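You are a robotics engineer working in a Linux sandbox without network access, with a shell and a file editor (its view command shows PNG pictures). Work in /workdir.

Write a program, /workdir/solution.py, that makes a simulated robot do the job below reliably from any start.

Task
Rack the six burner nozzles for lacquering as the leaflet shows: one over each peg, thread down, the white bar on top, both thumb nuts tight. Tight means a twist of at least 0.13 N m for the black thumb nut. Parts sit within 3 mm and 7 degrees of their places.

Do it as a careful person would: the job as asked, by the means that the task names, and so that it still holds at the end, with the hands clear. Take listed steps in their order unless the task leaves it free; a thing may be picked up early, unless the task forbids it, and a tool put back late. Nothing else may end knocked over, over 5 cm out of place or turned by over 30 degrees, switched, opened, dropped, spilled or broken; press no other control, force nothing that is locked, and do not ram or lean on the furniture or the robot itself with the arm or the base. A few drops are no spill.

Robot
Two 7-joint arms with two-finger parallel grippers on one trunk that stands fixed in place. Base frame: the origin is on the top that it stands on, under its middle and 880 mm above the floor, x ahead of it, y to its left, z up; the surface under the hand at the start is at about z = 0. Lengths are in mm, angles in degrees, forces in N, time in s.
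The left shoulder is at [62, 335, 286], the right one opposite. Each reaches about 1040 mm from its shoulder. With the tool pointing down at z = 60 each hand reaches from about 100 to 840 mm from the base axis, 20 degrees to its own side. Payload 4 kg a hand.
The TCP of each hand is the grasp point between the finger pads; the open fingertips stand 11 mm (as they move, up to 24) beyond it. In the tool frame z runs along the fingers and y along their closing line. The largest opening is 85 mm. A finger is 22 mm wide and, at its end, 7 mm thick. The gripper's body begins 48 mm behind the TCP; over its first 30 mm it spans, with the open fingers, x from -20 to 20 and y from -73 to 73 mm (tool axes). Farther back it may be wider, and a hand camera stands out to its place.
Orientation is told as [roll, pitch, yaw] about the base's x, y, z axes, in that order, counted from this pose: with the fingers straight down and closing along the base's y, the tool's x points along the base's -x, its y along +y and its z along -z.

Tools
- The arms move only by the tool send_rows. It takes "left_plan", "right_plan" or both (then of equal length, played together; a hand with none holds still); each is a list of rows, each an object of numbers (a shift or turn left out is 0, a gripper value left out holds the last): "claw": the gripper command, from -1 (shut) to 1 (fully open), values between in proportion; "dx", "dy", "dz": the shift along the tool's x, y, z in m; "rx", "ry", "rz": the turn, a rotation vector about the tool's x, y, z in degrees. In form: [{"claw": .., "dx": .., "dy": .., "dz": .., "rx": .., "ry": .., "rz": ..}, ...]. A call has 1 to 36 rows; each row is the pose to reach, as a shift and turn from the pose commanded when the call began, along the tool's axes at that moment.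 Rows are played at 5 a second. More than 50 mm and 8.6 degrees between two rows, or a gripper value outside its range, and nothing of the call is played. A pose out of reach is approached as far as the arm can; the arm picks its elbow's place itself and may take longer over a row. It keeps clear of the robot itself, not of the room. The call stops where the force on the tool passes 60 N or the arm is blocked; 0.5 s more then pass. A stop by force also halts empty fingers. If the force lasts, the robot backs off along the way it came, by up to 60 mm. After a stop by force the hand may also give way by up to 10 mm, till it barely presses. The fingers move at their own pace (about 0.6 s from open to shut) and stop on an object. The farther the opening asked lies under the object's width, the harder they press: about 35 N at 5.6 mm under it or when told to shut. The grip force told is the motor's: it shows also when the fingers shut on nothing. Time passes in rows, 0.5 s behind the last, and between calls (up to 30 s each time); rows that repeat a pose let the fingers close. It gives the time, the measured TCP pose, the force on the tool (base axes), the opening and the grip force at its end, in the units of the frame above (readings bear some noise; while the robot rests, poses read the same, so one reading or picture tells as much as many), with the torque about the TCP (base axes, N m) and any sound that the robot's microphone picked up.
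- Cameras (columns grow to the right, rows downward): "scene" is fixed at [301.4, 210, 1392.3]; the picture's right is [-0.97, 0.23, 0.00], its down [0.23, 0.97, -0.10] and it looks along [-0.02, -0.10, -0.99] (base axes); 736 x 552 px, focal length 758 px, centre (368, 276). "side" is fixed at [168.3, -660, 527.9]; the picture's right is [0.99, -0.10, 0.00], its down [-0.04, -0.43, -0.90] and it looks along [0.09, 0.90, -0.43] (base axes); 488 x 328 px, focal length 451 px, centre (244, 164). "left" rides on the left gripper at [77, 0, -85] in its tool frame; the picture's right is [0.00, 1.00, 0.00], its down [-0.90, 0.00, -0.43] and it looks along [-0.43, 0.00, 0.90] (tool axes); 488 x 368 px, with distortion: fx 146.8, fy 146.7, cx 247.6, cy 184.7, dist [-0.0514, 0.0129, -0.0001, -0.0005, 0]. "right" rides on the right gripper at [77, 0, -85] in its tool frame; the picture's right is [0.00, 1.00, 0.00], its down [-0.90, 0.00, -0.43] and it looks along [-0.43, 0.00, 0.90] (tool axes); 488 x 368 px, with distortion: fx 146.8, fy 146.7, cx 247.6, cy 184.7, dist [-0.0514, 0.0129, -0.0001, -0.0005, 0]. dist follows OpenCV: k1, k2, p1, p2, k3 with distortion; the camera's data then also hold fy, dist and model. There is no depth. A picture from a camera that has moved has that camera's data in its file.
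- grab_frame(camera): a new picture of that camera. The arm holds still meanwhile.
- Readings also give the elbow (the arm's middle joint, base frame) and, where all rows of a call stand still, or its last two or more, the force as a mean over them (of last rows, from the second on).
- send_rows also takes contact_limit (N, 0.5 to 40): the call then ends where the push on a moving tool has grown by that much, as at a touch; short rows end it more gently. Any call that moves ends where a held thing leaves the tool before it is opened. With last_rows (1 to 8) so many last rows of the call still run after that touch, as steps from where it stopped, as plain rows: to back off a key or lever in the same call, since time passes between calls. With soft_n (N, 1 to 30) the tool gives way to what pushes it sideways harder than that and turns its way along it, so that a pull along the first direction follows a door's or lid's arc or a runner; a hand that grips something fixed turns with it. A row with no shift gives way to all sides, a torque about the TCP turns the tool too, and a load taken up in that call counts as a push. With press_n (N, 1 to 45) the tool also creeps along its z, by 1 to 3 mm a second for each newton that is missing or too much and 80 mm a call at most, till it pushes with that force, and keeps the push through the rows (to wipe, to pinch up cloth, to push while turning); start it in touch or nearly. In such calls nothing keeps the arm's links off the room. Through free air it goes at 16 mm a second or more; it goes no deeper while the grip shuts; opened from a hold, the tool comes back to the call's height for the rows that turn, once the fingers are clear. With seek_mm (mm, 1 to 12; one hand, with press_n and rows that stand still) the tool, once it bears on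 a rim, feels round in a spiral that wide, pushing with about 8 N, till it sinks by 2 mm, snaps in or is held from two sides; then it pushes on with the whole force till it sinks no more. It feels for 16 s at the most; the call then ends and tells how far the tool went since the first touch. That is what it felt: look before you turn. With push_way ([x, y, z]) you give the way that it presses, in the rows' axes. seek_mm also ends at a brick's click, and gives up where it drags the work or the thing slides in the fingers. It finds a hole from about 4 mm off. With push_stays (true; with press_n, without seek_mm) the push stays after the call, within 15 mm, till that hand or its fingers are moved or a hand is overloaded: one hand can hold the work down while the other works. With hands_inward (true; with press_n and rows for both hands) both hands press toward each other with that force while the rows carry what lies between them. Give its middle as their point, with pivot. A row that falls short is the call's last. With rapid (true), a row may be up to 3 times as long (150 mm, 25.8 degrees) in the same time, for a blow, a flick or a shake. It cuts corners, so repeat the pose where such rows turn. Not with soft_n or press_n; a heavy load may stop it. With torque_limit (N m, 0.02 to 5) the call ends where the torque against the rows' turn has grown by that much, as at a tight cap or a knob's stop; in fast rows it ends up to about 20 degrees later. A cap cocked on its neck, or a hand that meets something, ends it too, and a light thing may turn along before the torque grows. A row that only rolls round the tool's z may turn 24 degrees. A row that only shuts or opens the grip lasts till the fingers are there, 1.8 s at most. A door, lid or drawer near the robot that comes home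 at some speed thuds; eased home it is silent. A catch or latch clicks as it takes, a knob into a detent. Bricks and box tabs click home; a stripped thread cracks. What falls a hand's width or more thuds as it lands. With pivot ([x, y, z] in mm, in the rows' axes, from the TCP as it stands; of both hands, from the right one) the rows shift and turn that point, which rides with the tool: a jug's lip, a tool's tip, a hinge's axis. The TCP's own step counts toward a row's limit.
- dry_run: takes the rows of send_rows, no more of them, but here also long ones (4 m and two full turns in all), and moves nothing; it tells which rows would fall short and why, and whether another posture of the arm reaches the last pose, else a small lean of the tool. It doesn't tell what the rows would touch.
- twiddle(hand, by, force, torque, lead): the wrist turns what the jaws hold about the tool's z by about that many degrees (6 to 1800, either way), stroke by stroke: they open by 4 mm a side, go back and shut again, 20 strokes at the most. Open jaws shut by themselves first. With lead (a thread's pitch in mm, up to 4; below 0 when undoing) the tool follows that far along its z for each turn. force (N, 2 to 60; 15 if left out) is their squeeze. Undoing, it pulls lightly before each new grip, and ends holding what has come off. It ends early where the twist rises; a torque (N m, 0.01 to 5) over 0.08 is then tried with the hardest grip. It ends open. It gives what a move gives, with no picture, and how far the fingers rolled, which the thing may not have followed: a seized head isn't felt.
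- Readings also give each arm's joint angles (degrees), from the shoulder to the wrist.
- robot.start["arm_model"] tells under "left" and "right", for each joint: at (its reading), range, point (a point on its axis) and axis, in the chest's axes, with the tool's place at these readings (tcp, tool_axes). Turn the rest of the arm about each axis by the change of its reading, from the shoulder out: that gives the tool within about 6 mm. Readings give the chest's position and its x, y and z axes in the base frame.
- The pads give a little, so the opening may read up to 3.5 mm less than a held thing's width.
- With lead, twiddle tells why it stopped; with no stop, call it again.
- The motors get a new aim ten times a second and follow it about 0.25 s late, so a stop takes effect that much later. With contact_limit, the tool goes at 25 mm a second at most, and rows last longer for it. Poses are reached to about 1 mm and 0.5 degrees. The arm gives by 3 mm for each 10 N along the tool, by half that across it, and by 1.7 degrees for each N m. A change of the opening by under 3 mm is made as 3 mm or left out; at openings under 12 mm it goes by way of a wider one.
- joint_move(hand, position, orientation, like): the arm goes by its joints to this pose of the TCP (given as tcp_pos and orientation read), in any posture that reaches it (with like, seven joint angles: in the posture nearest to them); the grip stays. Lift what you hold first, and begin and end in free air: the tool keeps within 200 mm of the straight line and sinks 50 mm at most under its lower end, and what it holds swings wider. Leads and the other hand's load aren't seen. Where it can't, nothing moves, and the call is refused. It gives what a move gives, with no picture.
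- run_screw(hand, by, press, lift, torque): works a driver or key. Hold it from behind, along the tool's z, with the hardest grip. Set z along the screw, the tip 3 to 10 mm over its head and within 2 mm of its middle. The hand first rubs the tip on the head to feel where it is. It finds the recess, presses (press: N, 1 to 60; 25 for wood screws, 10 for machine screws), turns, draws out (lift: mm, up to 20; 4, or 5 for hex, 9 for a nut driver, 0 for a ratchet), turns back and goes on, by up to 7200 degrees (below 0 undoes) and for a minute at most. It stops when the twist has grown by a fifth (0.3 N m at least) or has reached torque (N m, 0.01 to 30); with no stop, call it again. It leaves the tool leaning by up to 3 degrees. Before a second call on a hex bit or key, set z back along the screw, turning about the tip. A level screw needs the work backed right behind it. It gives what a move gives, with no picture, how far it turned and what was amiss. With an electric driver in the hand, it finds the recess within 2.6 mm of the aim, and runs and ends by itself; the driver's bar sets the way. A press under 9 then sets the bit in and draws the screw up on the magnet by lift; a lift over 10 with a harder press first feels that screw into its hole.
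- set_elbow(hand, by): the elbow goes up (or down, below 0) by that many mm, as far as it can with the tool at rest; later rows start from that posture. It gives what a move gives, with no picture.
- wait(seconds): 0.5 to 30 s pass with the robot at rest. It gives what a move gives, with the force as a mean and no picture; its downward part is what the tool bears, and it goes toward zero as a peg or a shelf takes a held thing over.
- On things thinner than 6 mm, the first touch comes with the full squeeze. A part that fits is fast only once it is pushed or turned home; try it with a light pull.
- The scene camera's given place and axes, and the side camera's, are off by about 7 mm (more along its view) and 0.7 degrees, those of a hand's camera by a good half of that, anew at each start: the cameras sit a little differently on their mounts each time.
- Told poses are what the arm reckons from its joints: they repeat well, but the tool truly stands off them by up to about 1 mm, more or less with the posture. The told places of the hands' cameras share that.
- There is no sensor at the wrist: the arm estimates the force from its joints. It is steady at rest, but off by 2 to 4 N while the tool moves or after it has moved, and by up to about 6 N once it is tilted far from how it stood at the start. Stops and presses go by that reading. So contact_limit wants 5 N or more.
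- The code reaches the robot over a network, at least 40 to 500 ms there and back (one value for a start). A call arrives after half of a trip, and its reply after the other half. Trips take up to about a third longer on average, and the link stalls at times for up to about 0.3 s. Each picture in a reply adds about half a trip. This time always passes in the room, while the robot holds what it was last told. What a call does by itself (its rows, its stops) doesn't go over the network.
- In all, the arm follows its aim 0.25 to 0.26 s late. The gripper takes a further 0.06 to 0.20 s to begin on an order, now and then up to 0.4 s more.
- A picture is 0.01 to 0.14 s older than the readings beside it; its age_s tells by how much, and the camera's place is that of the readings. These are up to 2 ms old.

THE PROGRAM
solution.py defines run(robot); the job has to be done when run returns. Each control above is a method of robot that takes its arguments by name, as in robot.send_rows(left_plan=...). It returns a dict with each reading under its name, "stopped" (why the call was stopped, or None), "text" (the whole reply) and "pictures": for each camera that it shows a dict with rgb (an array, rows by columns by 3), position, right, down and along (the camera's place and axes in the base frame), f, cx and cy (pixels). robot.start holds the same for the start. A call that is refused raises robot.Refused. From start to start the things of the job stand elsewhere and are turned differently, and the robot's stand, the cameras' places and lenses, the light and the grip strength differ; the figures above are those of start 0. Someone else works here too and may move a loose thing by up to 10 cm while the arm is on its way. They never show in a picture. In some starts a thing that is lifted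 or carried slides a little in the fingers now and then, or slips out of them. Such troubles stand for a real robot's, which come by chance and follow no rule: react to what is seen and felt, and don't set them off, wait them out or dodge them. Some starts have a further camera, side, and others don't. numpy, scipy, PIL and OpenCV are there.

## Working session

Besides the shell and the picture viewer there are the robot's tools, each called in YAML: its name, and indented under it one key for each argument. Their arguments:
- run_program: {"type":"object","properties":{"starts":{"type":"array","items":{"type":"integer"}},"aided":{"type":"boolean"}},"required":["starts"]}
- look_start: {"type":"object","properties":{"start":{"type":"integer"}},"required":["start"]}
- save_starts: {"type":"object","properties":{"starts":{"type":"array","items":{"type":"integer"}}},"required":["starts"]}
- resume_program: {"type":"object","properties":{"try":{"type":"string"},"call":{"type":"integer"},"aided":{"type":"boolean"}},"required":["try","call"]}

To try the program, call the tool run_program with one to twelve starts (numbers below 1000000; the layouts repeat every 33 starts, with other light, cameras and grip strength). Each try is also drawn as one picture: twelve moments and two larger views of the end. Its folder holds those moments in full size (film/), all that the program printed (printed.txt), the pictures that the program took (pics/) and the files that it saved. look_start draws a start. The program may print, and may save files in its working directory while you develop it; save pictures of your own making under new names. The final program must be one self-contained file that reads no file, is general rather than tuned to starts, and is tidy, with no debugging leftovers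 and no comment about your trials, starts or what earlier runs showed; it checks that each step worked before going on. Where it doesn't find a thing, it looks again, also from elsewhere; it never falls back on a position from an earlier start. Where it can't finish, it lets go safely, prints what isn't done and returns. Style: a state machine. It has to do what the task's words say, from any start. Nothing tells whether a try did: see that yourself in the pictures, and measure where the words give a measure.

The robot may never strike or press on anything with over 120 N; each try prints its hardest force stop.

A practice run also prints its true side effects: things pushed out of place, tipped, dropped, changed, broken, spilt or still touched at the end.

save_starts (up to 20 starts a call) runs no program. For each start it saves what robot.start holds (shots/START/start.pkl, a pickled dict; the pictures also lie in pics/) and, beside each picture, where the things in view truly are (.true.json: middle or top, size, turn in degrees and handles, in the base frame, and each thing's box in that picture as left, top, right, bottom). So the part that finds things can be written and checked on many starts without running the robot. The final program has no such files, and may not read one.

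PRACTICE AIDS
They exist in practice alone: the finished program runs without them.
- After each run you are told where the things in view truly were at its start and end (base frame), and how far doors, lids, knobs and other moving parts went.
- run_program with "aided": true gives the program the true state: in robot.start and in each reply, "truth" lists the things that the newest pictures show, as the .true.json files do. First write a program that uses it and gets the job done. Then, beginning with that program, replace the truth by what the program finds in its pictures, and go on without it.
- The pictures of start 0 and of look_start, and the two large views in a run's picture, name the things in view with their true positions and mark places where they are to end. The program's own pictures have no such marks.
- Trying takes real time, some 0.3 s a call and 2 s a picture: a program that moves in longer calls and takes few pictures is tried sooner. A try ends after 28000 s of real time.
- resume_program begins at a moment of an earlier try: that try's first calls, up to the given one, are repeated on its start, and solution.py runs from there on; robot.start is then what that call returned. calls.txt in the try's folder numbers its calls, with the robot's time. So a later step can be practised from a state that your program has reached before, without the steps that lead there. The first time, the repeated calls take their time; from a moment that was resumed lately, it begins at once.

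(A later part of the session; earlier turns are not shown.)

```bash
cd /workdir && ls && wc src/* && cat build.sh && cat src/d_job.py
```

```text
base.py
build.sh
cam.py
cfg_skip.txt
e1.py
e10.py
e2.py
e3.py
e4.py
e5.py
e6.py
e7.py
e8.py
e9.py
ed.py
ex1.py
ex2.py
ex3.py
ex4.py
ex5.py
ex6.py
ex7.py
ex8.py
lf.py
lg.py
m1.py
m2.py
m3.py
m4.py
m5.py
m6.py
mkcfg.py
mkexp.py
p1.py
p10.py
p11.py
p12.py
p13.py
p2.py
p3.py
p4.py
p5.py
p6.py
p7.py
p8.py
p9.py
pics
r1.py
r2.py
r3.py
r4.py
r5.py
r6.py
r7.py
r8.py
runs
s1.py
s10.py
s11.py
s12.py
s13.py
s14.py
s2.py
s3.py
s4.py
s5.py
s6.py
s7.py
s8.py
s9.py
seg.py
shots
sm.py
solution.py
src
src_v1
src_v2
src_v3
src_v4
src_v5
start0
t1.py
tab.py
tab2.py
tc.py
v
vw.py
  139   757  5387 src/a_geometry.py
  401  2699 20952 src/b_vision.py
  163   744  7442 src/c_hand.py
  765  4502 39950 src/d_job.py
   36   173  1585 src/z_dev.py
 1504  8875 75316 total
#!/bin/sh
# ./build.sh ["python config lines"]  e.g. "_DROPS={'grip':[1,0,1]}; _STOP='bar'"
cd /workdir; python - "$1" <<'P'
import sys,glob
s=''.join(open(f).read() for f in sorted(glob.glob('src/[a-z]_*.py')))
open('solution.py','w').write(s.replace('#CONFIG',sys.argv[1]))
P
python -c "import solution"


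# ----------------------------------------------------------------- the job

class Bench:
    """Where the rack and the parts board are, and how the working hand gets about between the tall things."""

    def __init__(self, hand):
        self.hand = hand
        self.rack = self.board = self.clutter = None
        self.first_views, self.pairs = [], []
        self.calibrated = False

    def intrusion(self, poses):
        """How deep the hand gets into the room of the cleaner, behind the board, or of the leaflet, beside it."""
        corners = np.array([from_tool(tool, HAND_OUTLINE) for tool in poses])
        x, y, z = np.moveaxis(to_frame(self.board, corners), -1, 0)
        cleaner = np.min([x + 80, y - 68, 255 - z], axis=0)
        leaflet = np.min([x - 110 - 0.75 * z, 245 - z], axis=0)
        return max(cleaner.max(), leaflet.max(), 0)

    def route(self, goal, then, slack=0.0):
        """A clear way to the goal from which the arm also reaches the poses that follow, or None."""
        hand, here = self.hand, self.hand.aim
        if self.intrusion([goal, *then]) > slack:
            return None
        out, back = (np.r_[from_frame(self.board, np.minimum(to_frame(self.board, end[:2]), (60, -50))), end[2:]]
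                     for end in (here, goal))
        hub = [*from_frame(self.board, [-50, -130]), max(here[2], goal[2])]
        ways = [[goal], [np.r_[here[:3], goal[3:]], goal], [np.r_[goal[:3], here[3:]], goal],
                [(here + goal) / 2 + [45, 0, 0, 0, 0, 0], goal], [out, back, goal],
                [np.r_[hub, here[3:]], np.r_[hub, goal[3:]], goal]]
        allowed = max(self.intrusion([here]), slack)
        return next((way for way in ways if self.intrusion(hand.spread([*way, *then], 15, 8)) <= allowed
                     and hand.reaches(*way, *then)), None)

    def travel(self, plans, width=None, slack=0.0):
        """Go to the first pose of the first plan (a list of poses) that can be carried out; returns it, or None."""
        hand = self.hand
        for plan in plans:
            way = self.route(plan[0], plan[1:], slack)
            if way:
                hand.go(*way, width=width, step=14 if hand.laden else 40)
                if hand.flipped and not hand.laden:
                    hand.restore_posture(self.board[:2])
                return plan
        return None

    def hover(self, goals, z, what, width=None, onward=0.0):
        """Go to height z over the first of the goals that is in reach, with a step onward from it; returns that goal."""
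        plan = self.travel([[at_height(goal, z), goal, goal + onward] for goal in goals], width)
        if plan is None:
            raise Setback(f"{what} is out of reach")
        return plan[1]

    def look_at(self, xy, z, yaw, period=45):
        """A view from right above xy, or None where the hand can't get there."""
        plans = [[camera_over(xy, z, turned, tilt)] for turned in wrist_yaws(yaw, period)[:5] for tilt in (0, 12)]
        return self.hand.look() if self.travel(plans) else None

    def find_fixtures(self):
        """Find the rack and the parts board from high above."""
        best = {}
        self.hand.rise(280, 40)
        for xy in ((300, 130), (280, 0), (300, 290), (220, 130)):
            self.hand.move(camera_over(xy, 280, -90))
            view = self.hand.look()
            for name, image, size, z in (("rack", view.lightness, PLATE_SIZE, PLATE_TOP),
                                         ("board", view.blueness, BOARD_SIZE, BOARD_TOP)):
                found = search_rectangle(view, image, size, z)
                note("find " + name, *found)
                best[name] = max(best.get(name, found), found, key=lambda entry: entry[0])
            if min(score for score, _ in best.values()) > 0.65:
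                break
        if min(score for score, _ in best.values()) < 0.45:
            raise Setback("the rack or the parts board wasn't found")
        self.rack = facing_right(best["rack"][1])
        self.board = best["board"][1] if self.board is None else self.board

    def measure_rack(self, yaw=None):
        """Bring the rack's frame up to date, and return the view that it was measured in."""
        for _ in range(3):
            view = self.look_at(self.rack, TRAVEL_HEIGHT, self.rack[2] if yaw is None else yaw, 90)
            if view is None:
                break
            frame, share, excess = fit_rectangle(view, self.rack, PLATE_SIZE, PLATE_TOP, ridge=14)
            note("rack", frame, share, excess)
            if share > 0.6 and abs(excess) < 1.5:
                self.rack = frame
                return view
            score, frame = search_rectangle(view, view.lightness, PLATE_SIZE, PLATE_TOP)
            if score > 0.5:
                self.rack = facing_right(frame)
            else:
                self.find_fixtures()
        raise Setback("the rack couldn't be measured")

    def first_survey(self):
        """Photograph the bench from a ring of places, and calibrate the camera on the nozzles' bores."""
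        offset = np.array([-25, -30]) * (len(self.first_views) // 7 % 2)
        views = [self.look_at(from_frame(self.board, offset + xy), (140, 115)[i % 2], -200 + 28 * i)
                 for i, xy in enumerate(SURVEY_STATIONS)]
        self.first_views = self.first_views[-9:] + [view for view in views if view]
        mount = calibrate(self.first_views)
        if mount is None:
            raise Setback("too few nozzles were seen to calibrate the camera")
        note("mount", mount)
        self.hand.mount, self.calibrated = mount, True
        for view in self.first_views:
            view.remount(mount)
        view = self.look_at(from_frame(self.board, [0, -25]), TRAVEL_HEIGHT, self.board[2] - 90)
        self.first_views += [view, self.measure_rack()] if view else [self.measure_rack()]

    def survey(self):
        """Photograph the bench, each time from the same places, and return the views."""
        if self.calibrated:
            self.pairs = [(view, self.hand.look()) for view in self.first_views if self.travel([[view.tool]])]
            note("pairs", len(self.pairs))
        else:
            self.first_survey()
            self.pairs = [(view, view) for view in self.first_views]
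        self.clutter = Clutter([view for _, view in self.pairs])
        view = min(self.clutter.views, key=lambda view: view.slant([*self.board[:2], BOARD_TOP]))
        score, frame = search_rectangle(view, view.blueness, BOARD_SIZE, BOARD_TOP)
        self.board = frame if score > 0.6 else self.board
        note("board", self.board, score)
        return self.clutter.views

    def obstacles(self, clutter, xy, radius, heights, step):
        """Points round xy where things reach these heights, with those of the rack and the parts board."""
        blocks = [(self.rack, (88, 11)), (self.board, np.divide(BOARD_SIZE, 2) + 5)]
        blocks += [(self.rack, np.divide(PLATE_SIZE, 2))] * (heights[0] < PLATE_TOP)
        points = [grid(frame, half, step, 0).reshape(-1, 3)[:, :2] for frame, half in blocks
                  if box_distance(to_frame(frame, xy[:2]), 0, half) > 0]
        points = np.concatenate([clutter.obstacles(xy, radius, heights, step), *points])
        return points[np.abs(points - xy[:2]).max(axis=1) <= radius]

    def stray_grips(self, frame, part, tips):
        """Different grips on a part that lies along a frame, those with the most room first: [(frame, opening)]."""
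        lasting = Clutter([view for pair in self.pairs for view in pair])
        obstacles = self.obstacles(lasting, frame, 70, (3, 7), 1.5) if tips < 10 else np.empty((0, 2))
        row = grid(self.rack, (88, 11), 2.0, 0).reshape(-1, 3)[:, :2]
        shifts = list(itertools.product((0, -22, 22, -44, 44) if part is BAR else (0, -5, 5, -10, 10), (0, -2, 2)))
        options, grips = [], []
        for yaw in wrist_yaws(frame[2], 180 if part is BAR else 15):
            along, across = np.abs(heading(yaw - frame[2]))
            width = 24 if part is NUT else part.width * along + part.length * across
            for slack, shift in itertools.product((14, 8), shifts):
                grip = np.r_[from_frame([*frame[:2], yaw], shift), yaw]
                gaps, row_gaps = (box_distance(np.abs(to_frame(grip, points)), (0, (width + slack) / 2 + 4.5), (11, 4.5))
                                  for points in (obstacles, row))
                cost = np.sum(ramp(gaps, 3, -4) ** 2) + 150 * (tips < 40) * ramp(row_gaps.min(), 3, 0)
                cost += np.sqrt(5 * np.abs(shift)).sum() - slack + abs(yaw + 110) / 60 + 12 * across + 40 * along * across
                options.append((cost, grip, width + slack))
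        for _, grip, opening in sorted(options, key=lambda entry: entry[0]):
            if all(np.linalg.norm(grip[:2] - other[:2]) > 7 or abs(wrap(grip[2] - other[2], 180)) > 20 for other, _ in grips):
                grips.append((grip, opening))
        return grips

    def find_clearing(self):
        """A frame on the bare mat with room for the hand to lean far over along its x, away from the shoulder."""
        middle = from_frame(self.board, (-230, -180))
        low, high = (self.obstacles(self.clutter, middle, 400, heights, 5.0) for heights in ((3, 7), (22, 28)))

        def cost(frame):
            near = ramp(np.linalg.norm(low - frame[:2], axis=1), 80, 25) ** 2
            lane = ramp(box_distance(to_frame(frame, high), (100, 0), (85, 50)), 20, -10) ** 2
            wrist = np.linalg.norm(from_frame(frame, [230, 0]) - RIGHT_SHOULDER)
            return 2 * near.sum() + lane.sum() + max(460 - wrist, 0) / 4 + np.linalg.norm(frame[:2] - middle) / 40

        spots = grid([*middle, self.board[2]], (210, 210), 15, 0).reshape(-1, 3)[:, :2]
        spots = [xy for xy in spots if xy[0] > 110 and np.linalg.norm(xy - RIGHT_SHOULDER) > 260]
        frames = sorted((np.r_[xy, yaw] for xy in spots for yaw in (-30, -5, 20, 45, -282, -270, -258)), key=cost)
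        for frame in frames[:80]:
            paths = [tumble_path(frame + error, NOZZLE) for error in ((-8, 8, 10), (-8, -8, -10))]
            if all(self.route(camera_over(frame, TRAVEL_HEIGHT, frame[2]), path) for path in paths):
                note("clearing", frame, cost(frame), cost(frames[0]), to_frame(self.board, frame[:2]))
                return frame
        raise Setback("there is no room to stand a part up")

    def roomy_yaws(self, obstacles, xy, opening, yaw):
        """Yaws for a grip on something round: those with room for the fingers and near to this yaw first."""
        obstacles = obstacles[np.linalg.norm(obstacles - xy[:2], axis=1) > opening / 2]

        def cost(turned):
            gaps = box_distance(np.abs(to_frame([*xy[:2], turned], obstacles)), (0, opening / 2 + 6), (11, 7))
            return np.sum(np.clip(1 - gaps / 6, 0, 1.5) ** 2) + abs(turned - yaw) / 15

        return sorted(wrist_yaws(yaw, 15), key=cost)

    def roomier_place(self):
        """The nearest frame to which the rack can be slid so that the hand gets to all of it."""
        obstacles = self.clutter.obstacles(self.rack, 200, (3, 7))
        obstacles = obstacles[box_distance(to_frame(self.rack, obstacles), 0, np.divide(PLATE_SIZE, 2)) > 7]

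        def cost(frame):
            hit = False
            for share in (0.25, 0.5, 0.75, 1.0):
                local = to_frame(self.rack + share * (frame - self.rack), obstacles)
                hit = hit | (box_distance(local, 0, np.divide(PLATE_SIZE, 2)) < 3) | (box_distance(local, (PLATE_GRIP, 0), (11, 46)) < 0)
            return effort(frame) + hit.sum() / 4 - 5 * min(elbow_room(frame, STUDS + PEGS) - 4, 0)

        def effort(frame):
            return np.linalg.norm(frame - self.rack)

        frames = [self.rack + change for change in itertools.product(range(-40, 61, 4), range(-100, 21, 4), range(-24, 25, 4))]
        frames = sorted(frames, key=lambda frame: effort(frame) - 5 * min(elbow_room(frame, STUDS + PEGS) - 4, 0))
        best = min(frames[:800], key=cost)
        note("shift", self.rack, best - self.rack, cost(best), effort(best), elbow_room(best, STUDS + PEGS))
        return best


def tumble_path(frame, part):
    """The poses that take a part lying at a frame, raise the end that points along its x, and set it down again.

    The hand leans along the x as it grips, turns half round in the air and leans the same way as it lets go.
    """
    tilt, corner = part.tumble / 2 + 5, from_frame(frame, [2, 0])
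    grip = tool_for([*corner, 1], frame[2], tilt, FINGER_CORNER)
    goal = tool_for([*corner, part.length / 2 + 2], frame[2] + (180 if frame[2] < -120 else -180), tilt - part.tumble, FINGER_CORNER)
    return [at_height(grip, 80), grip, at_height(grip, 80), at_height(goal, 80), goal]


def wrist_yaws(yaw, period):
    """The yaws in the wrist's range that equal this one up to a period, nearest to it first."""
    return sorted((y for y in yaw + period * np.arange(-24, 25) if -290 < y < 50), key=lambda y: abs(y - yaw))


def facing_right(frame):
    return np.array([*frame[:2], wrap(frame[2] + 90, 180) - 90])


def elbow_room(rack, spots):
    """The margin by which the upright right hand gets to these spots along the rack, past the left arm's foot."""
    points = from_frame(rack, [(x, 0) for x in spots])
    return min(UPRIGHT_REACH - np.linalg.norm(points - RIGHT_SHOULDER, axis=1).max(),
               np.linalg.norm(points - LEFT_SHOULDER, axis=1).min() - SHOULDER_GAP)


class Job:
    """The state machine: each state is a method that returns the next state, or None at the end."""

    def __init__(self, robot):
        self.hand, self.other = Hand(robot, "right"), Hand(robot, "left")
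        self.bench = Bench(self.hand)
        self.nozzles, self.thread_down, self.tried_standing, self.tried_lying = [], [], [], []
        self.bar_on = self.shifted = self.ends_seen = False
        self.free_pegs, self.bare_studs, self.loose_nuts = list(PEGS), list(STUDS), list(STUDS)
< truncated lines 352-580 >
...lf.inspect_stray

    def drag_stray(self):
        """Where the fingers can't get beside a bar that lies against the rack, draw it away under the fingertips."""
        bench, hand = self.bench, self.hand
        xy = from_frame(facing_right(self.lying), [45, 0])
        side = to_frame(bench.rack, xy)[1]
        if self.stray is BAR and self.stray_top < PLATE_TOP and 30 < abs(side) < 60:
            touch = bench.hover([tool_for([*xy, BAR_THICKNESS], facing_right(self.lying)[2], 0, FINGER_TIP)], 110, "the bar", 0)
            hand.touch_down(touch[2])
            hand.move(hand.aim + np.r_[20 * np.sign(side) * heading(bench.rack[2] + 90), 0, 0, 0, 0], step=3, press_n=10)
        raise Setback(f"the fingers couldn't take a fallen {self.stray.name}")

    def inspect_stray(self):
        """See from close by whether the part in the clearing stands, and else which way it points."""
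        part, clearing = self.stray, self.clearing
        view = self.bench.look_at(clearing, 70, clearing[2], 360)
        self.rounds += 1
        if view is None or self.rounds > 10:
            raise Setback(f"a fallen {part.name} couldn't be stood up")
        if part is NOZZLE:
            score, self.lying, contrast = locate_fallen_nozzle(view, clearing, 45)
            top, bore = locate_bore(view, np.r_[self.lying[:2], NOZZLE_HEIGHT], 10)
            present, stands, unsure = score > 0.3, bore > 1.15, contrast < 0.2 and self.rounds < 4
            note("inspect", score, bore, self.lying - clearing, contrast)
        else:
            score, self.lying, tilt = locate_fallen_nut(view, clearing, 45)
            top = locate_nut(view, np.r_[self.lying[:2], NUT_HEIGHT], 3)[0]
            present, stands, unsure = score > 6, tilt in (0, 180), False
            note("inspect", score, tilt, self.lying - clearing)
        if not present:
            raise Setback(f"the {part.name} has left the clearing")
        if stands and part is NUT:
            self.nut = top, np.empty((0, 2))
            return self.pick_nut
        if stands and self.ends_seen:
            self.nozzles = [top[:2]]
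            self.thread_down.append(top[:2])
            self.hand.rise(105)
            return self.check_rack
        self.ends_seen = not stands
        if stands:
            self.lying = np.r_[top[:2], clearing[2]]
            return self.tumble_stray
        turn = wrap(self.lying[2] - clearing[2], 180) - 180 if unsure else wrap(self.lying[2] - clearing[2])
        self.lying[2] = clearing[2] + turn
        return self.tumble_stray if abs(turn) < 20 else self.fetch_stray

    def tumble_stray(self):
        path = self.bench.travel([tumble_path(self.lying, self.stray)], self.stray.width + 14)
        if path is None:
            return self.fetch_stray
        if self.take_low(path[1]):
            self.hand.go(*path[2:4], step=20)
            self.set_down(path[4])
        return self.inspect_stray

    def shift_rack(self):
        """Slide the rack a little where the hand can't get to all of it."""
        self.bench.measure_rack()
        self.shifted, self.rack_home = True, self.bench.rack
        self.slide_rack(self.bench.roomier_place())
        return self.check_rack

    def return_rack(self):
        home, self.rack_home = self.rack_home, None
        self.bench.measure_rack()
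        self.slide_rack(home)
        return self.choose_step

    def check_rack(self):
        """See where the rack is, and which pegs carry a nozzle."""
        view = self.bench.measure_rack()
        if not self.bar_on:
            self.free_pegs = [x for x in PEGS if not shows_nozzle(view, self.bench.rack, x)]
        return self.choose_step

    def pick_nozzle(self):
        bench, hand, xy = self.bench, self.hand, self.nozzles.pop(0)
        top, opening = np.r_[xy, NOZZLE_HEIGHT], NOZZLE_WIDTH + 10
        self.tried_standing.append(xy)
        yaws = bench.roomy_yaws(bench.clutter.obstacles(xy), xy, opening, bench.rack[2])
        grip = bench.hover([tool_for(top, yaw, 0, NOZZLE_GRIP) for yaw in yaws[:10]], 105, "a nozzle", opening)
        centre, score = locate_bore(hand.look(), top, 5)
        note("hover", xy, centre - top, score, grip[3])
        if score < 0.8 or np.linalg.norm(centre - top) > 3:
            raise Setback("a nozzle is no longer where it was seen")
        # A nozzle that fell may have landed on its head, so it is laid down to show its thread.
        if not count_near(xy, self.thread_down):
            return self.recover(NOZZLE, [*xy, grip[3]])
        self.take(grip, NOZZLE_WIDTH, "a nozzle")
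        self.nozzles_taken += 1
        view = hand.look()
        centre, score = locate_bore(view, top, 5)
        note("grip", hand.width, to_tool(view.tool, centre), score, to_tool(view.tool, top))
        self.held = to_tool(view.tool, centre if abs(to_tool(view.tool, centre)[1]) < 1.2 else top) * [1, 0, 1]
        hand.rise(105)
        return self.place_nozzle

    def place_nozzle(self):
        bench, hand = self.bench, self.hand
        top = from_frame(bench.rack, [self.free_pegs[0], 0, NOZZLE_TOP_ON_RACK])
        goal = bench.hover([tool_for(top, bench.rack[2], 0, self.held)], 115, "a peg")
        hand.go(at_height(goal, 92), step=15)
        self.fit_on(goal, 11, NOZZLE_WIDTH, "the nozzle")
        hand.rise(105)
        return self.check_rack

    def pick_bar(self):
        bench, hand = self.bench, self.hand
        hand.rise(105)
        view = bench.look_at(from_frame(bench.board, [0, -25]), 105, bench.board[2] - 90)
        if view is None:
            raise Setback("the parts board is out of reach")
        score, frame = search_rectangle(view, view.lightness, BAR_SIZE, BAR_TOP_ON_BOARD)
        frame, share, excess = fit_rectangle(view, frame, BAR_SIZE, BAR_TOP_ON_BOARD)
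        note("bar", score, frame, share, excess)
        if share < 0.85 or max(abs(to_frame(frame, from_frame(bench.board, xy))[1]) for xy in BAR_RESTS) > 14:
            return self.search_for(BAR)
        if self.stray is BAR:
            bench.measure_rack()
        top, yaw = np.r_[frame[:2], BAR_TOP_ON_BOARD], wrap(frame[2], 180)
        tilts = (0, 22, 32) if np.linalg.norm(top[:2] - RIGHT_SHOULDER) < UPRIGHT_REACH else (22, 32)
        grips = [tool_for(top, turned, tilt, BAR_GRIP) for tilt in tilts for turned in wrist_yaws(yaw, 180)]
        grip = bench.hover(grips, 105, "the bar", BAR_SIZE[1] + 12)
        self.take(grip, BAR_SIZE[1], "the bar")
        view = hand.look()
        hole, radius, scatter = fit_circle(view, from_frame([*top[:2], grip[3]], [STUDS[1], 0, top[2]]), BAR_HOLE)
        self.held = to_tool(view.tool, hole) * [1, 0, 1]
        note("bar grip", hand.width, to_tool(view.tool, hole), radius, scatter, to_frame([*top[:2], grip[3]], hole), self.tilt)
        if scatter > 0.4 or abs(radius - BAR_HOLE) > 1:
            raise Setback("the bar is no longer where it was seen")
        hand.rise(110 + 1.5 * self.tilt)
        return self.place_bar

    def place_bar(self):
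        bench, hand = self.bench, self.hand
        stud = from_frame(bench.rack, [STUDS[1], 0, BAR_TOP_ON_RACK])
        goal = bench.hover([tool_for(stud, bench.rack[2], self.tilt, self.held)], 115, "the rack")
        hand.go(at_height(goal, goal[2] + 31), step=15)
        self.fit_on(goal, 8, BAR_SIZE[1], "the bar", 2.0)
        hand.rise()
        view = bench.measure_rack()
        self.bar_on = not any(shows_nozzle(view, bench.rack, x) for x in PEGS)
        return self.choose_step

    def find_nut(self):
        bench = self.bench
        points = grid(bench.board, (96, 56), 0.5, BOARD_TOP + NUT_HEIGHT)
        bench.measure_rack()
        for x in (-45, 45, 0):
            view = bench.look_at(from_frame(bench.board, [x, 5]), 105, bench.board[2] - 90)
            nuts = find_nuts(view, points, 0.5) if view else []
            if nuts:
                blocks = [grid([*from_frame(bench.board, xy), bench.board[2]], (5, 15), 1.5, 0) for xy in BAR_RESTS]
                blocks += [grid([*nut[:2], 0], (10, 10), 1.5, 0) for nut in nuts[1:]]
                self.nut = locate_nut(view, nuts[0], 2)[0], np.concatenate([block.reshape(-1, 3)[:, :2] for block in blocks])
                return self.pick_nut
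        return self.search_for(NUT)

    def pick_nut(self):
        bench, hand, opening = self.bench, self.hand, NUT_WIDTH + 10
        top, obstacles = self.nut
        yaws = bench.roomy_yaws(obstacles, top, opening, bench.board[2] - 90)
        grip = bench.hover([tool_for(top, yaw, NUT_TILT, NUT_GRIP) for yaw in yaws], 105, "a nut", opening)
        hand.go(at_height(grip, grip[2] + 28))
        centre, score = locate_nut(hand.look(), top, 5)
        note("nut hover", centre - top, score, grip[3])
        if score < 0.4 or np.linalg.norm(centre - top) > 3.5:
            raise Setback("a nut is no longer where it was seen")
        if self.setbacks and self.lies_hub_up(top, grip):
            hand.rise(105)
            if top[2] > NUT_HEIGHT:
                return self.recover(NUT, [*top[:2], grip[3]])
            self.lying = np.r_[top[:2], self.clearing[2]]
            return self.tumble_stray
        self.take(grip, NUT_WIDTH, "a nut")
        view = hand.look()
        seen, score = locate_nut(view, centre, 5)
        note("nut grip", hand.width, to_tool(view.tool, top), to_tool(view.tool, seen), score)
        if score < 0.2 or np.linalg.norm(seen - centre) > 2.5:
            raise Setback("the nut doesn't sit between the fingers")
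        self.held, self.held_as_seen = to_tool(view.tool, top) * [1, 0, 1], to_tool(view.tool, seen)
        hand.rise(75)
        return self.place_nut

    def place_nut(self):
        bench, hand = self.bench, self.hand
        top = from_frame(bench.rack, [self.bare_studs[0], 0, NUT_TOP_AT_FIRST])
        # The nut may have slid: a touch on the bar beside the stud tells how far down, a picture how far sideways.
        inward = np.r_[0.3 * (bench.rack[:2] - top[:2]), 0, 0, 0, 0]
        besides = [tool_for(top, yaw, self.tilt, self.held) + inward for yaw in wrist_yaws(bench.rack[2], 30)]
        beside = bench.hover(besides, 112, "a stud", onward=-1.8 * inward)
        goal, gap = beside - inward, NUT_TOP_AT_FIRST - NUT_HEIGHT - BAR_TOP_ON_RACK
        hand.go(at_height(beside, goal[2] + 8), step=12)
        hand.lower(goal[2] - gap - 13, 2, 6)
        self.check_held(NUT_WIDTH, "the nut")
        note("nut touch", hand.measured[2] + gap - goal[2], hand.reading("force"))
        goal[2] = hand.measured[2] + gap
        view = hand.look()
        expected = np.r_[from_tool(view.tool, self.held_as_seen)[:2], BAR_TOP_ON_RACK + NUT_HEIGHT]
        seen, score = locate_nut(view, expected, 7)
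        slide = (seen - expected)[:2] @ heading(goal[3])
        note("nut over", slide, score)
        if score > 0.3 and abs(slide) > 1.3:
            goal[:2] -= slide * heading(goal[3])
        hand.go(at_height(beside, goal[2] + 16), at_height(goal, goal[2] + 16), at_height(goal, goal[2] + 13), step=8)
        self.fit_on(goal, 3, NUT_WIDTH, "the nut", 1.5)
        hand.rise(110)
        self.bare_studs.pop(0)
        return self.choose_step

    def straddle_nut(self, x):
        """Bring the open fingers round the nut on a stud; returns that pose and the room for a stroke."""
        bench, hand = self.bench, self.hand
        known = bench.rack
        bench.measure_rack()
        # The fingers draw the rack to where they aim, so following every small change would walk it along the bench.
        if np.abs(from_frame(known, [x, 0]) - from_frame(bench.rack, [x, 0])).max() < 1.5:
            bench.rack = known
        top = from_frame(bench.rack, [x, 0, self.nut_top(x)])
        plans = []
        for stroke, yaw in itertools.product((120, 75), (-20, 0, 20, -180, -60, -160, -100)):
            start = tool_for(top, yaw, 0, NUT_TURNING_GRIP)
            plans.append([at_height(start, 110), start, start - [0, 0, 0, stroke, 0, 0]])
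        plan = bench.travel(plans, NUT_WIDTH + 8) or bench.travel(plans, NUT_WIDTH + 8, slack=10)
        if plan is None:
            raise Setback("there is no room to turn a nut")
        hand.lower(plan[1][2])
        if hand.grip(NUT_WIDTH - 6) < NUT_WIDTH - 3:
            self.bare_studs.append(x)
            self.turned[x] = 0.0
            raise Setback("a nut is not on its stud")
        hand.grip(NUT_WIDTH + 8)
        note("straddle", x, plan[1], plan[1][3] - plan[2][3])
        return plan[1], plan[1][3] - plan[2][3]

    def nut_top(self, x):
        return max(NUT_TOP_AT_FIRST - NUT_PITCH * self.turned[x] / 360, BAR_TOP_ON_RACK + NUT_HEIGHT)

    def turn_nut(self, x, start, stroke, total, twist=SEATING_TWIST):
        """Turn a nut, stroke by stroke, until it has gone this far in all; returns whether it reached the twist first."""
        hand, reached = self.hand, False
        while self.turned[x] < total and not reached:
            rolled, reached = hand.screw(np.clip(total - self.turned[x], 10, stroke), twist)
            self.turned[x] += rolled
            note("twiddle", x, self.turned[x], hand.aim - start, reached, twist)
            hand.go(at_height(start, self.nut_top(x) + NUT_TURNING_GRIP[2]), width=NUT_WIDTH + 8)
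        return reached

    def run_nut_down(self):
        """Spin a nut down to just above the bar, so that the two can be tightened evenly."""
        x = next(x for x in STUDS if x not in self.bare_studs and self.turned[x] < FREE_TURN)
        stuck = self.turn_nut(x, *self.straddle_nut(x), FREE_TURN)
        self.hand.rise(110)
        if stuck:
            raise Setback("a nut got stiff before it was down")
        return self.choose_step

    def tighten_nut(self):
        """Seat a nut and nip it up. It counts as tight when it is found seated; else both are tried again."""
        x = self.loose_nuts[-1]
        before = self.turned[x]
        start, stroke = self.straddle_nut(x)
        if not self.turn_nut(x, start, stroke, before + 720):
            raise Setback("a nut turns without getting tight")
        self.loose_nuts = self.loose_nuts[:-1] if self.turned[x] < before + 10 else [x, -x]
        for _ in range(2):
            self.turn_nut(x, start, stroke, self.turned[x] + 20, FINAL_TWIST)
        self.hand.rise(110)
        return self.choose_step

    def withdraw(self):
        self.bench.measure_rack()
        self.hand.rise(CLEAR_HEIGHT)


def run(robot):
    job = Job(robot)
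    state = job.park_other_arm
    while state and job.setbacks <= MOST_SETBACKS + 2:
        try:
            state = state()
        except (Setback, robot.Refused) as reason:
            print(f"{state.__name__}: {str(reason).split(';')[0].split(': ')[-1]}")
            note("setback", str(reason)[:80])
            job.setbacks += 1
            state = job.regroup if job.setbacks <= MOST_SETBACKS + 1 else job.give_up
    print("Not done: " + job.left_to_do() if job.left_to_do() else "Done.")
```

```bash
cd /workdir && sed -n 228,480p src/d_job.py
```

```text
def facing_right(frame):
    return np.array([*frame[:2], wrap(frame[2] + 90, 180) - 90])


def elbow_room(rack, spots):
    """The margin by which the upright right hand gets to these spots along the rack, past the left arm's foot."""
    points = from_frame(rack, [(x, 0) for x in spots])
    return min(UPRIGHT_REACH - np.linalg.norm(points - RIGHT_SHOULDER, axis=1).max(),
               np.linalg.norm(points - LEFT_SHOULDER, axis=1).min() - SHOULDER_GAP)


class Job:
    """The state machine: each state is a method that returns the next state, or None at the end."""

    def __init__(self, robot):
        self.hand, self.other = Hand(robot, "right"), Hand(robot, "left")
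        self.bench = Bench(self.hand)
        self.nozzles, self.thread_down, self.tried_standing, self.tried_lying = [], [], [], []
        self.bar_on = self.shifted = self.ends_seen = False
        self.free_pegs, self.bare_studs, self.loose_nuts = list(PEGS), list(STUDS), list(STUDS)
        self.turned = dict.fromkeys(STUDS, 0.0)
        self.source = self.held = self.held_as_seen = self.opening = None
        self.nut = self.stray = self.lying = self.clearing = self.rack_home = None
        self.stray_top = self.rounds = self.nozzles_taken = self.setbacks = 0

    def left_to_do(self):
        return ", ".join(text for text, due in (
            (f"{len(self.free_pegs)} peg(s) without a nozzle", self.free_pegs), ("the bar is not on", not self.bar_on),
            (f"{len(self.bare_studs)} nut(s) not on", self.bare_studs),
            (f"{len(self.loose_nuts)} nut(s) not tight", self.loose_nuts)) if due)

    # ---- handling

    def grasp(self, grip, what):
        """Come down to a grip and shut the fingers; returns their opening."""
        hand = self.hand
        self.opening = hand.width
        hand.go(at_height(grip, min(hand.aim[2], grip[2] + 36)))
        hand.lower(grip[2], 5)
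        if hand.measured[2] > grip[2] + 2.5:
            raise Setback(f"the fingers met something beside {what}")
        self.source = grip
        return hand.grip(0)

    def take(self, grip, width, what):
        if abs(self.grasp(grip, what) - width) > 2.2:
            raise Setback(f"the fingers missed {what}")

    def take_low(self, grip):
        """Grip the fallen part with the fingertips just clear of what it lies on; returns whether they hold it."""
        hand = self.hand
        self.opening = hand.width
        hand.touch_down(grip[2])
        self.source = at_height(grip, hand.measured[2] + 1)
        hand.go(at_height(grip, self.source[2] + 3), self.source)
        note("low grip", self.source[2] - grip[2], hand.measured - self.source)
        width = hand.grip(0)
        note("low width", hand.width)
        if width > (6 if self.stray is BAR else 14):
            return True
        other_thing = width > 6 and self.stray is NOZZLE and self.source[2] < grip[2] + 3
        self.release()
        hand.rise(110)
        if other_thing:
            raise Setback("what lies there is too thin for a nozzle")
        return False

    def lies_hub_up(self, top, grip):
        """A shallow grip tells the narrow hub of a nut that has turned over from its head."""
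        width = self.grasp(tool_for(top - [0, 0, 4.5], grip[3], NUT_TILT, FINGER_CORNER), "a nut")
        note("probe", width)
        self.release()
        self.hand.rise(grip[2] + 20)
        return width < NUT_WIDTH - 4

    def set_down(self, goal):
        self.hand.touch_down(goal[2])
        note("set down", self.hand.measured - goal, self.hand.reading("force"), self.hand.width)
        self.release()
        self.hand.rise(80, 15)

    def check_held(self, width, what):
        if abs(self.hand.width - width) > 3:
            raise Setback(f"{what} left the fingers")

    def fit_on(self, goal, slack, width, what, step=3.0):
        """Lower the held part to its goal, feeling for the fit where it stops more than the slack short, and let it go."""
        hand, z = self.hand, goal[2]
        hand.lower(z - 1, step)
        note("fit", what, hand.measured[2] - z, hand.reading("force"))
        if hand.measured[2] > z + slack:
            hand.lower(z - 1, 1.5, 6)
            note("push", what, hand.measured[2] - z, hand.reading("force"))
        for radius in (2.5, 4):
            self.check_held(width, what)
            if hand.measured[2] > z + slack:
                hand.feel_in(radius)
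                note("seek", what, hand.measured - goal, hand.reading("force"), hand.reply["stopped"])
        self.check_held(width, what)
        if hand.measured[2] > z + slack or np.linalg.norm((hand.measured - goal)[:2]) > 4.5:
            raise Setback(f"{what} didn't go on")
        self.release()

    def release(self):
        self.hand.grip(self.opening)
        self.source = None

    @property
    def tilt(self):
        """The tilt with which the held part was taken."""
        return self.source[4:] @ heading(self.source[3] + 90)

    def slide_rack(self, end):
        """Take the rack by its plate and slide it to this frame."""
        bench, hand = self.bench, self.hand
        grip, goal = (pose(from_frame(frame, [PLATE_GRIP, 0]), 21, frame[2]) for frame in (bench.rack, end))
        if not bench.travel([[at_height(grip, 105), grip, goal, at_height(goal, 105)]], PLATE_SIZE[1] + 9):
            raise Setback("the rack's plate is out of reach")
        self.take(grip, PLATE_SIZE[1], "the rack")
        hand.move(goal, step=4, turn=2, touching=True, contact_limit=15)
        self.release()
        bench.rack = np.r_[from_frame([*hand.aim[:2], hand.aim[3]], [-PLATE_GRIP, 0]), hand.aim[3]]
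        hand.rise(105)

    def search_for(self, part):
        self.stray = part
        self.bench.survey()
        return self.find_stray

    def recover(self, part, frame):
        """Begin to put right a part that has fallen and lies along this frame."""
        board = self.bench.board
        self.stray, self.lying, self.rounds, self.ends_seen = part, np.array(frame), 0, False
        self.clearing = np.r_[from_frame(board, [0, -25]), board[2]] if part is BAR else self.bench.find_clearing()
        return self.fetch_stray

    # ---- states

    def park_other_arm(self):
        self.other.move(at_height(self.other.aim, max(400, self.other.aim[2])), pose((150, 720), 400, 40))
        return self.choose_step

    def choose_step(self):
        if self.bench.rack is None:
            return self.find_fixtures
        if self.free_pegs and not self.nozzles:
            return self.find_nozzles
        if not self.shifted and elbow_room(self.bench.rack, self.free_pegs[:1] or STUDS) < 0:
            return self.shift_rack
        if self.free_pegs:
            return self.pick_nozzle
        if not self.bar_on:
            return self.pick_bar
        if any(self.turned[x] < FREE_TURN for x in self.loose_nuts if x not in self.bare_studs):
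            return self.run_nut_down
        if self.bare_studs:
            return self.find_nut
        if self.loose_nuts:
            return self.tighten_nut
        return self.withdraw if self.rack_home is None else self.return_rack

    def regroup(self):
        """After a setback: put back what is still held, and get the hand clear."""
        hand = self.hand
        self.nozzles = []
        if self.source is not None:
            if hand.laden and np.linalg.norm((hand.aim - self.source)[:2]) > 4:
                hand.rise(112, 8)
                self.bench.hover([self.source], 105, "the part's place")
            if hand.laden:
                hand.lower(self.source[2])
            self.release()
        hand.grip(max(hand.width, 26))
        hand.move(at_height(hand.aim, max(hand.aim[2], TRAVEL_HEIGHT)), step=15)
        if self.setbacks > MOST_SETBACKS:
            return self.give_up
        return self.check_rack if self.bench.calibrated and self.free_pegs else self.choose_step

    def give_up(self):
        """Lower what may still be held until it rests, let go and get the hand clear."""
        hand = self.hand
        if hand.laden:
            hand.lower(FINGER_TIP[2])
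            hand.grip(min(hand.width + 8, 85))
        hand.move(at_height(hand.aim, max(hand.aim[2], CLEAR_HEIGHT)), step=15)

    def find_fixtures(self):
        self.bench.find_fixtures()
        return self.choose_step

    def find_nozzles(self):
        bench = self.bench
        found = find_bores(bench.survey(), [*from_frame(bench.board, [-90, -170]), bench.board[2]], (280, 250))
        note("nozzles", [np.r_[xy, score] for xy, score in found])
        found = [xy for xy, score in found if box_distance(to_frame(bench.rack, xy), 0, (85, 8)) > 0
                 and score > 0.9 + 0.1 * count_near(xy, self.tried_standing)]
        self.nozzles = sorted(found[:len(self.free_pegs)], key=lambda xy: np.linalg.norm(xy - bench.rack[:2]))
        if self.nozzles_taken + len(self.free_pegs) <= len(PEGS):
            self.thread_down += self.nozzles
        self.stray = NOZZLE
        return self.choose_step if self.nozzles else self.find_stray

    def find_stray(self):
        """Find a part that has fallen, by what has changed since the first survey."""
        bench, part, found = self.bench, self.stray, []
        for z in range(8, 60, 10) if part is BAR else [part.width / 2]:
            points = grid([*from_frame(bench.board, [-110, -150]), 0], (300, 300), 1.5, z)
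            on_board, on_rack = (to_frame(frame, points[..., :2]) for frame in (bench.board, bench.rack))
            allowed = 1.0 * (on_board[..., 1] < 80) * ((part is BAR) | (box_distance(on_rack, 0, (88, 12)) > 0))
            for xy in self.tried_lying:
                allowed[np.linalg.norm(points[..., :2] - xy, axis=2) < 20] *= 0.8
            plan = newness(bench.pairs, points, part, part is not NOZZLE and box_distance(on_board, 0, (86, 44)) < 0)
            score, index, yaw = find_patch(plan, 1.5, part, allowed)
            found.append((score, *points[index], yaw))
        score, x, y, self.stray_top, yaw = max(found)
        note("stray", part.name, max(found))
        if score < 0.22:
            self.tried_lying = []
            raise Setback(f"a {part.name} is missing")
        frame = np.array([x, y, yaw])
        self.tried_lying += [(x, y)] * (part is not BAR)
        view = bench.look_at(frame, 110, -90) if part is NUT else None
        if view:
            score, frame, _ = locate_fallen_nut(view, frame, 10)
            note("stray close", score, frame, _)
            if score < 6.5:
                return self.find_stray
        return self.recover(part, frame)

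    def fetch_stray(self):
        """Take the fallen part as it lies, and lay it along the clearing. That of the bar is its place on the board."""
        bench, hand, part = self.bench, self.hand, self.stray
        height = 70 if part is not BAR and np.linalg.norm((self.lying - self.clearing)[:2]) < 45 else 110
        tips = self.stray_top - 5 if part is BAR else 0
        for frame, opening in bench.stray_grips(self.lying, part, tips)[:2 if part is BAR else 4]:
            grips = [tips_on([*frame[:2], yaw], tips, tilt) for tilt in (0, 15, 30) for yaw in wrist_yaws(frame[2], 180)]
            plan = bench.travel([[at_height(grip, height), grip] for grip in grips], opening)
            if plan and self.take_low(plan[1]):
                break
        else:
            return self.drag_stray
        hand.rise(height)
        xy = from_frame(self.clearing, to_frame(self.lying, frame[:2]))
        yaw = self.clearing[2] + self.source[3] - self.lying[2]
        # A bar that is held on edge is set down aslant, so that it tips over onto its face.
        aslant = np.r_[0, 0, 0, 0, lean_toward(self.clearing[2] - 90, 30 * (part is BAR and hand.width < 14))]
        goals = [tips_on([*xy, turned], 12 * (part is BAR), self.tilt) + aslant for turned in wrist_yaws(yaw, 360) + wrist_yaws(yaw, 180)]
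        self.set_down(bench.hover(goals, height, "the clearing"))
        return self.choose_step if part is BAR else self.inspect_stray

    def drag_stray(self):
        """Where the fingers can't get beside a bar that lies against the rack, draw it away under the fingertips."""
```

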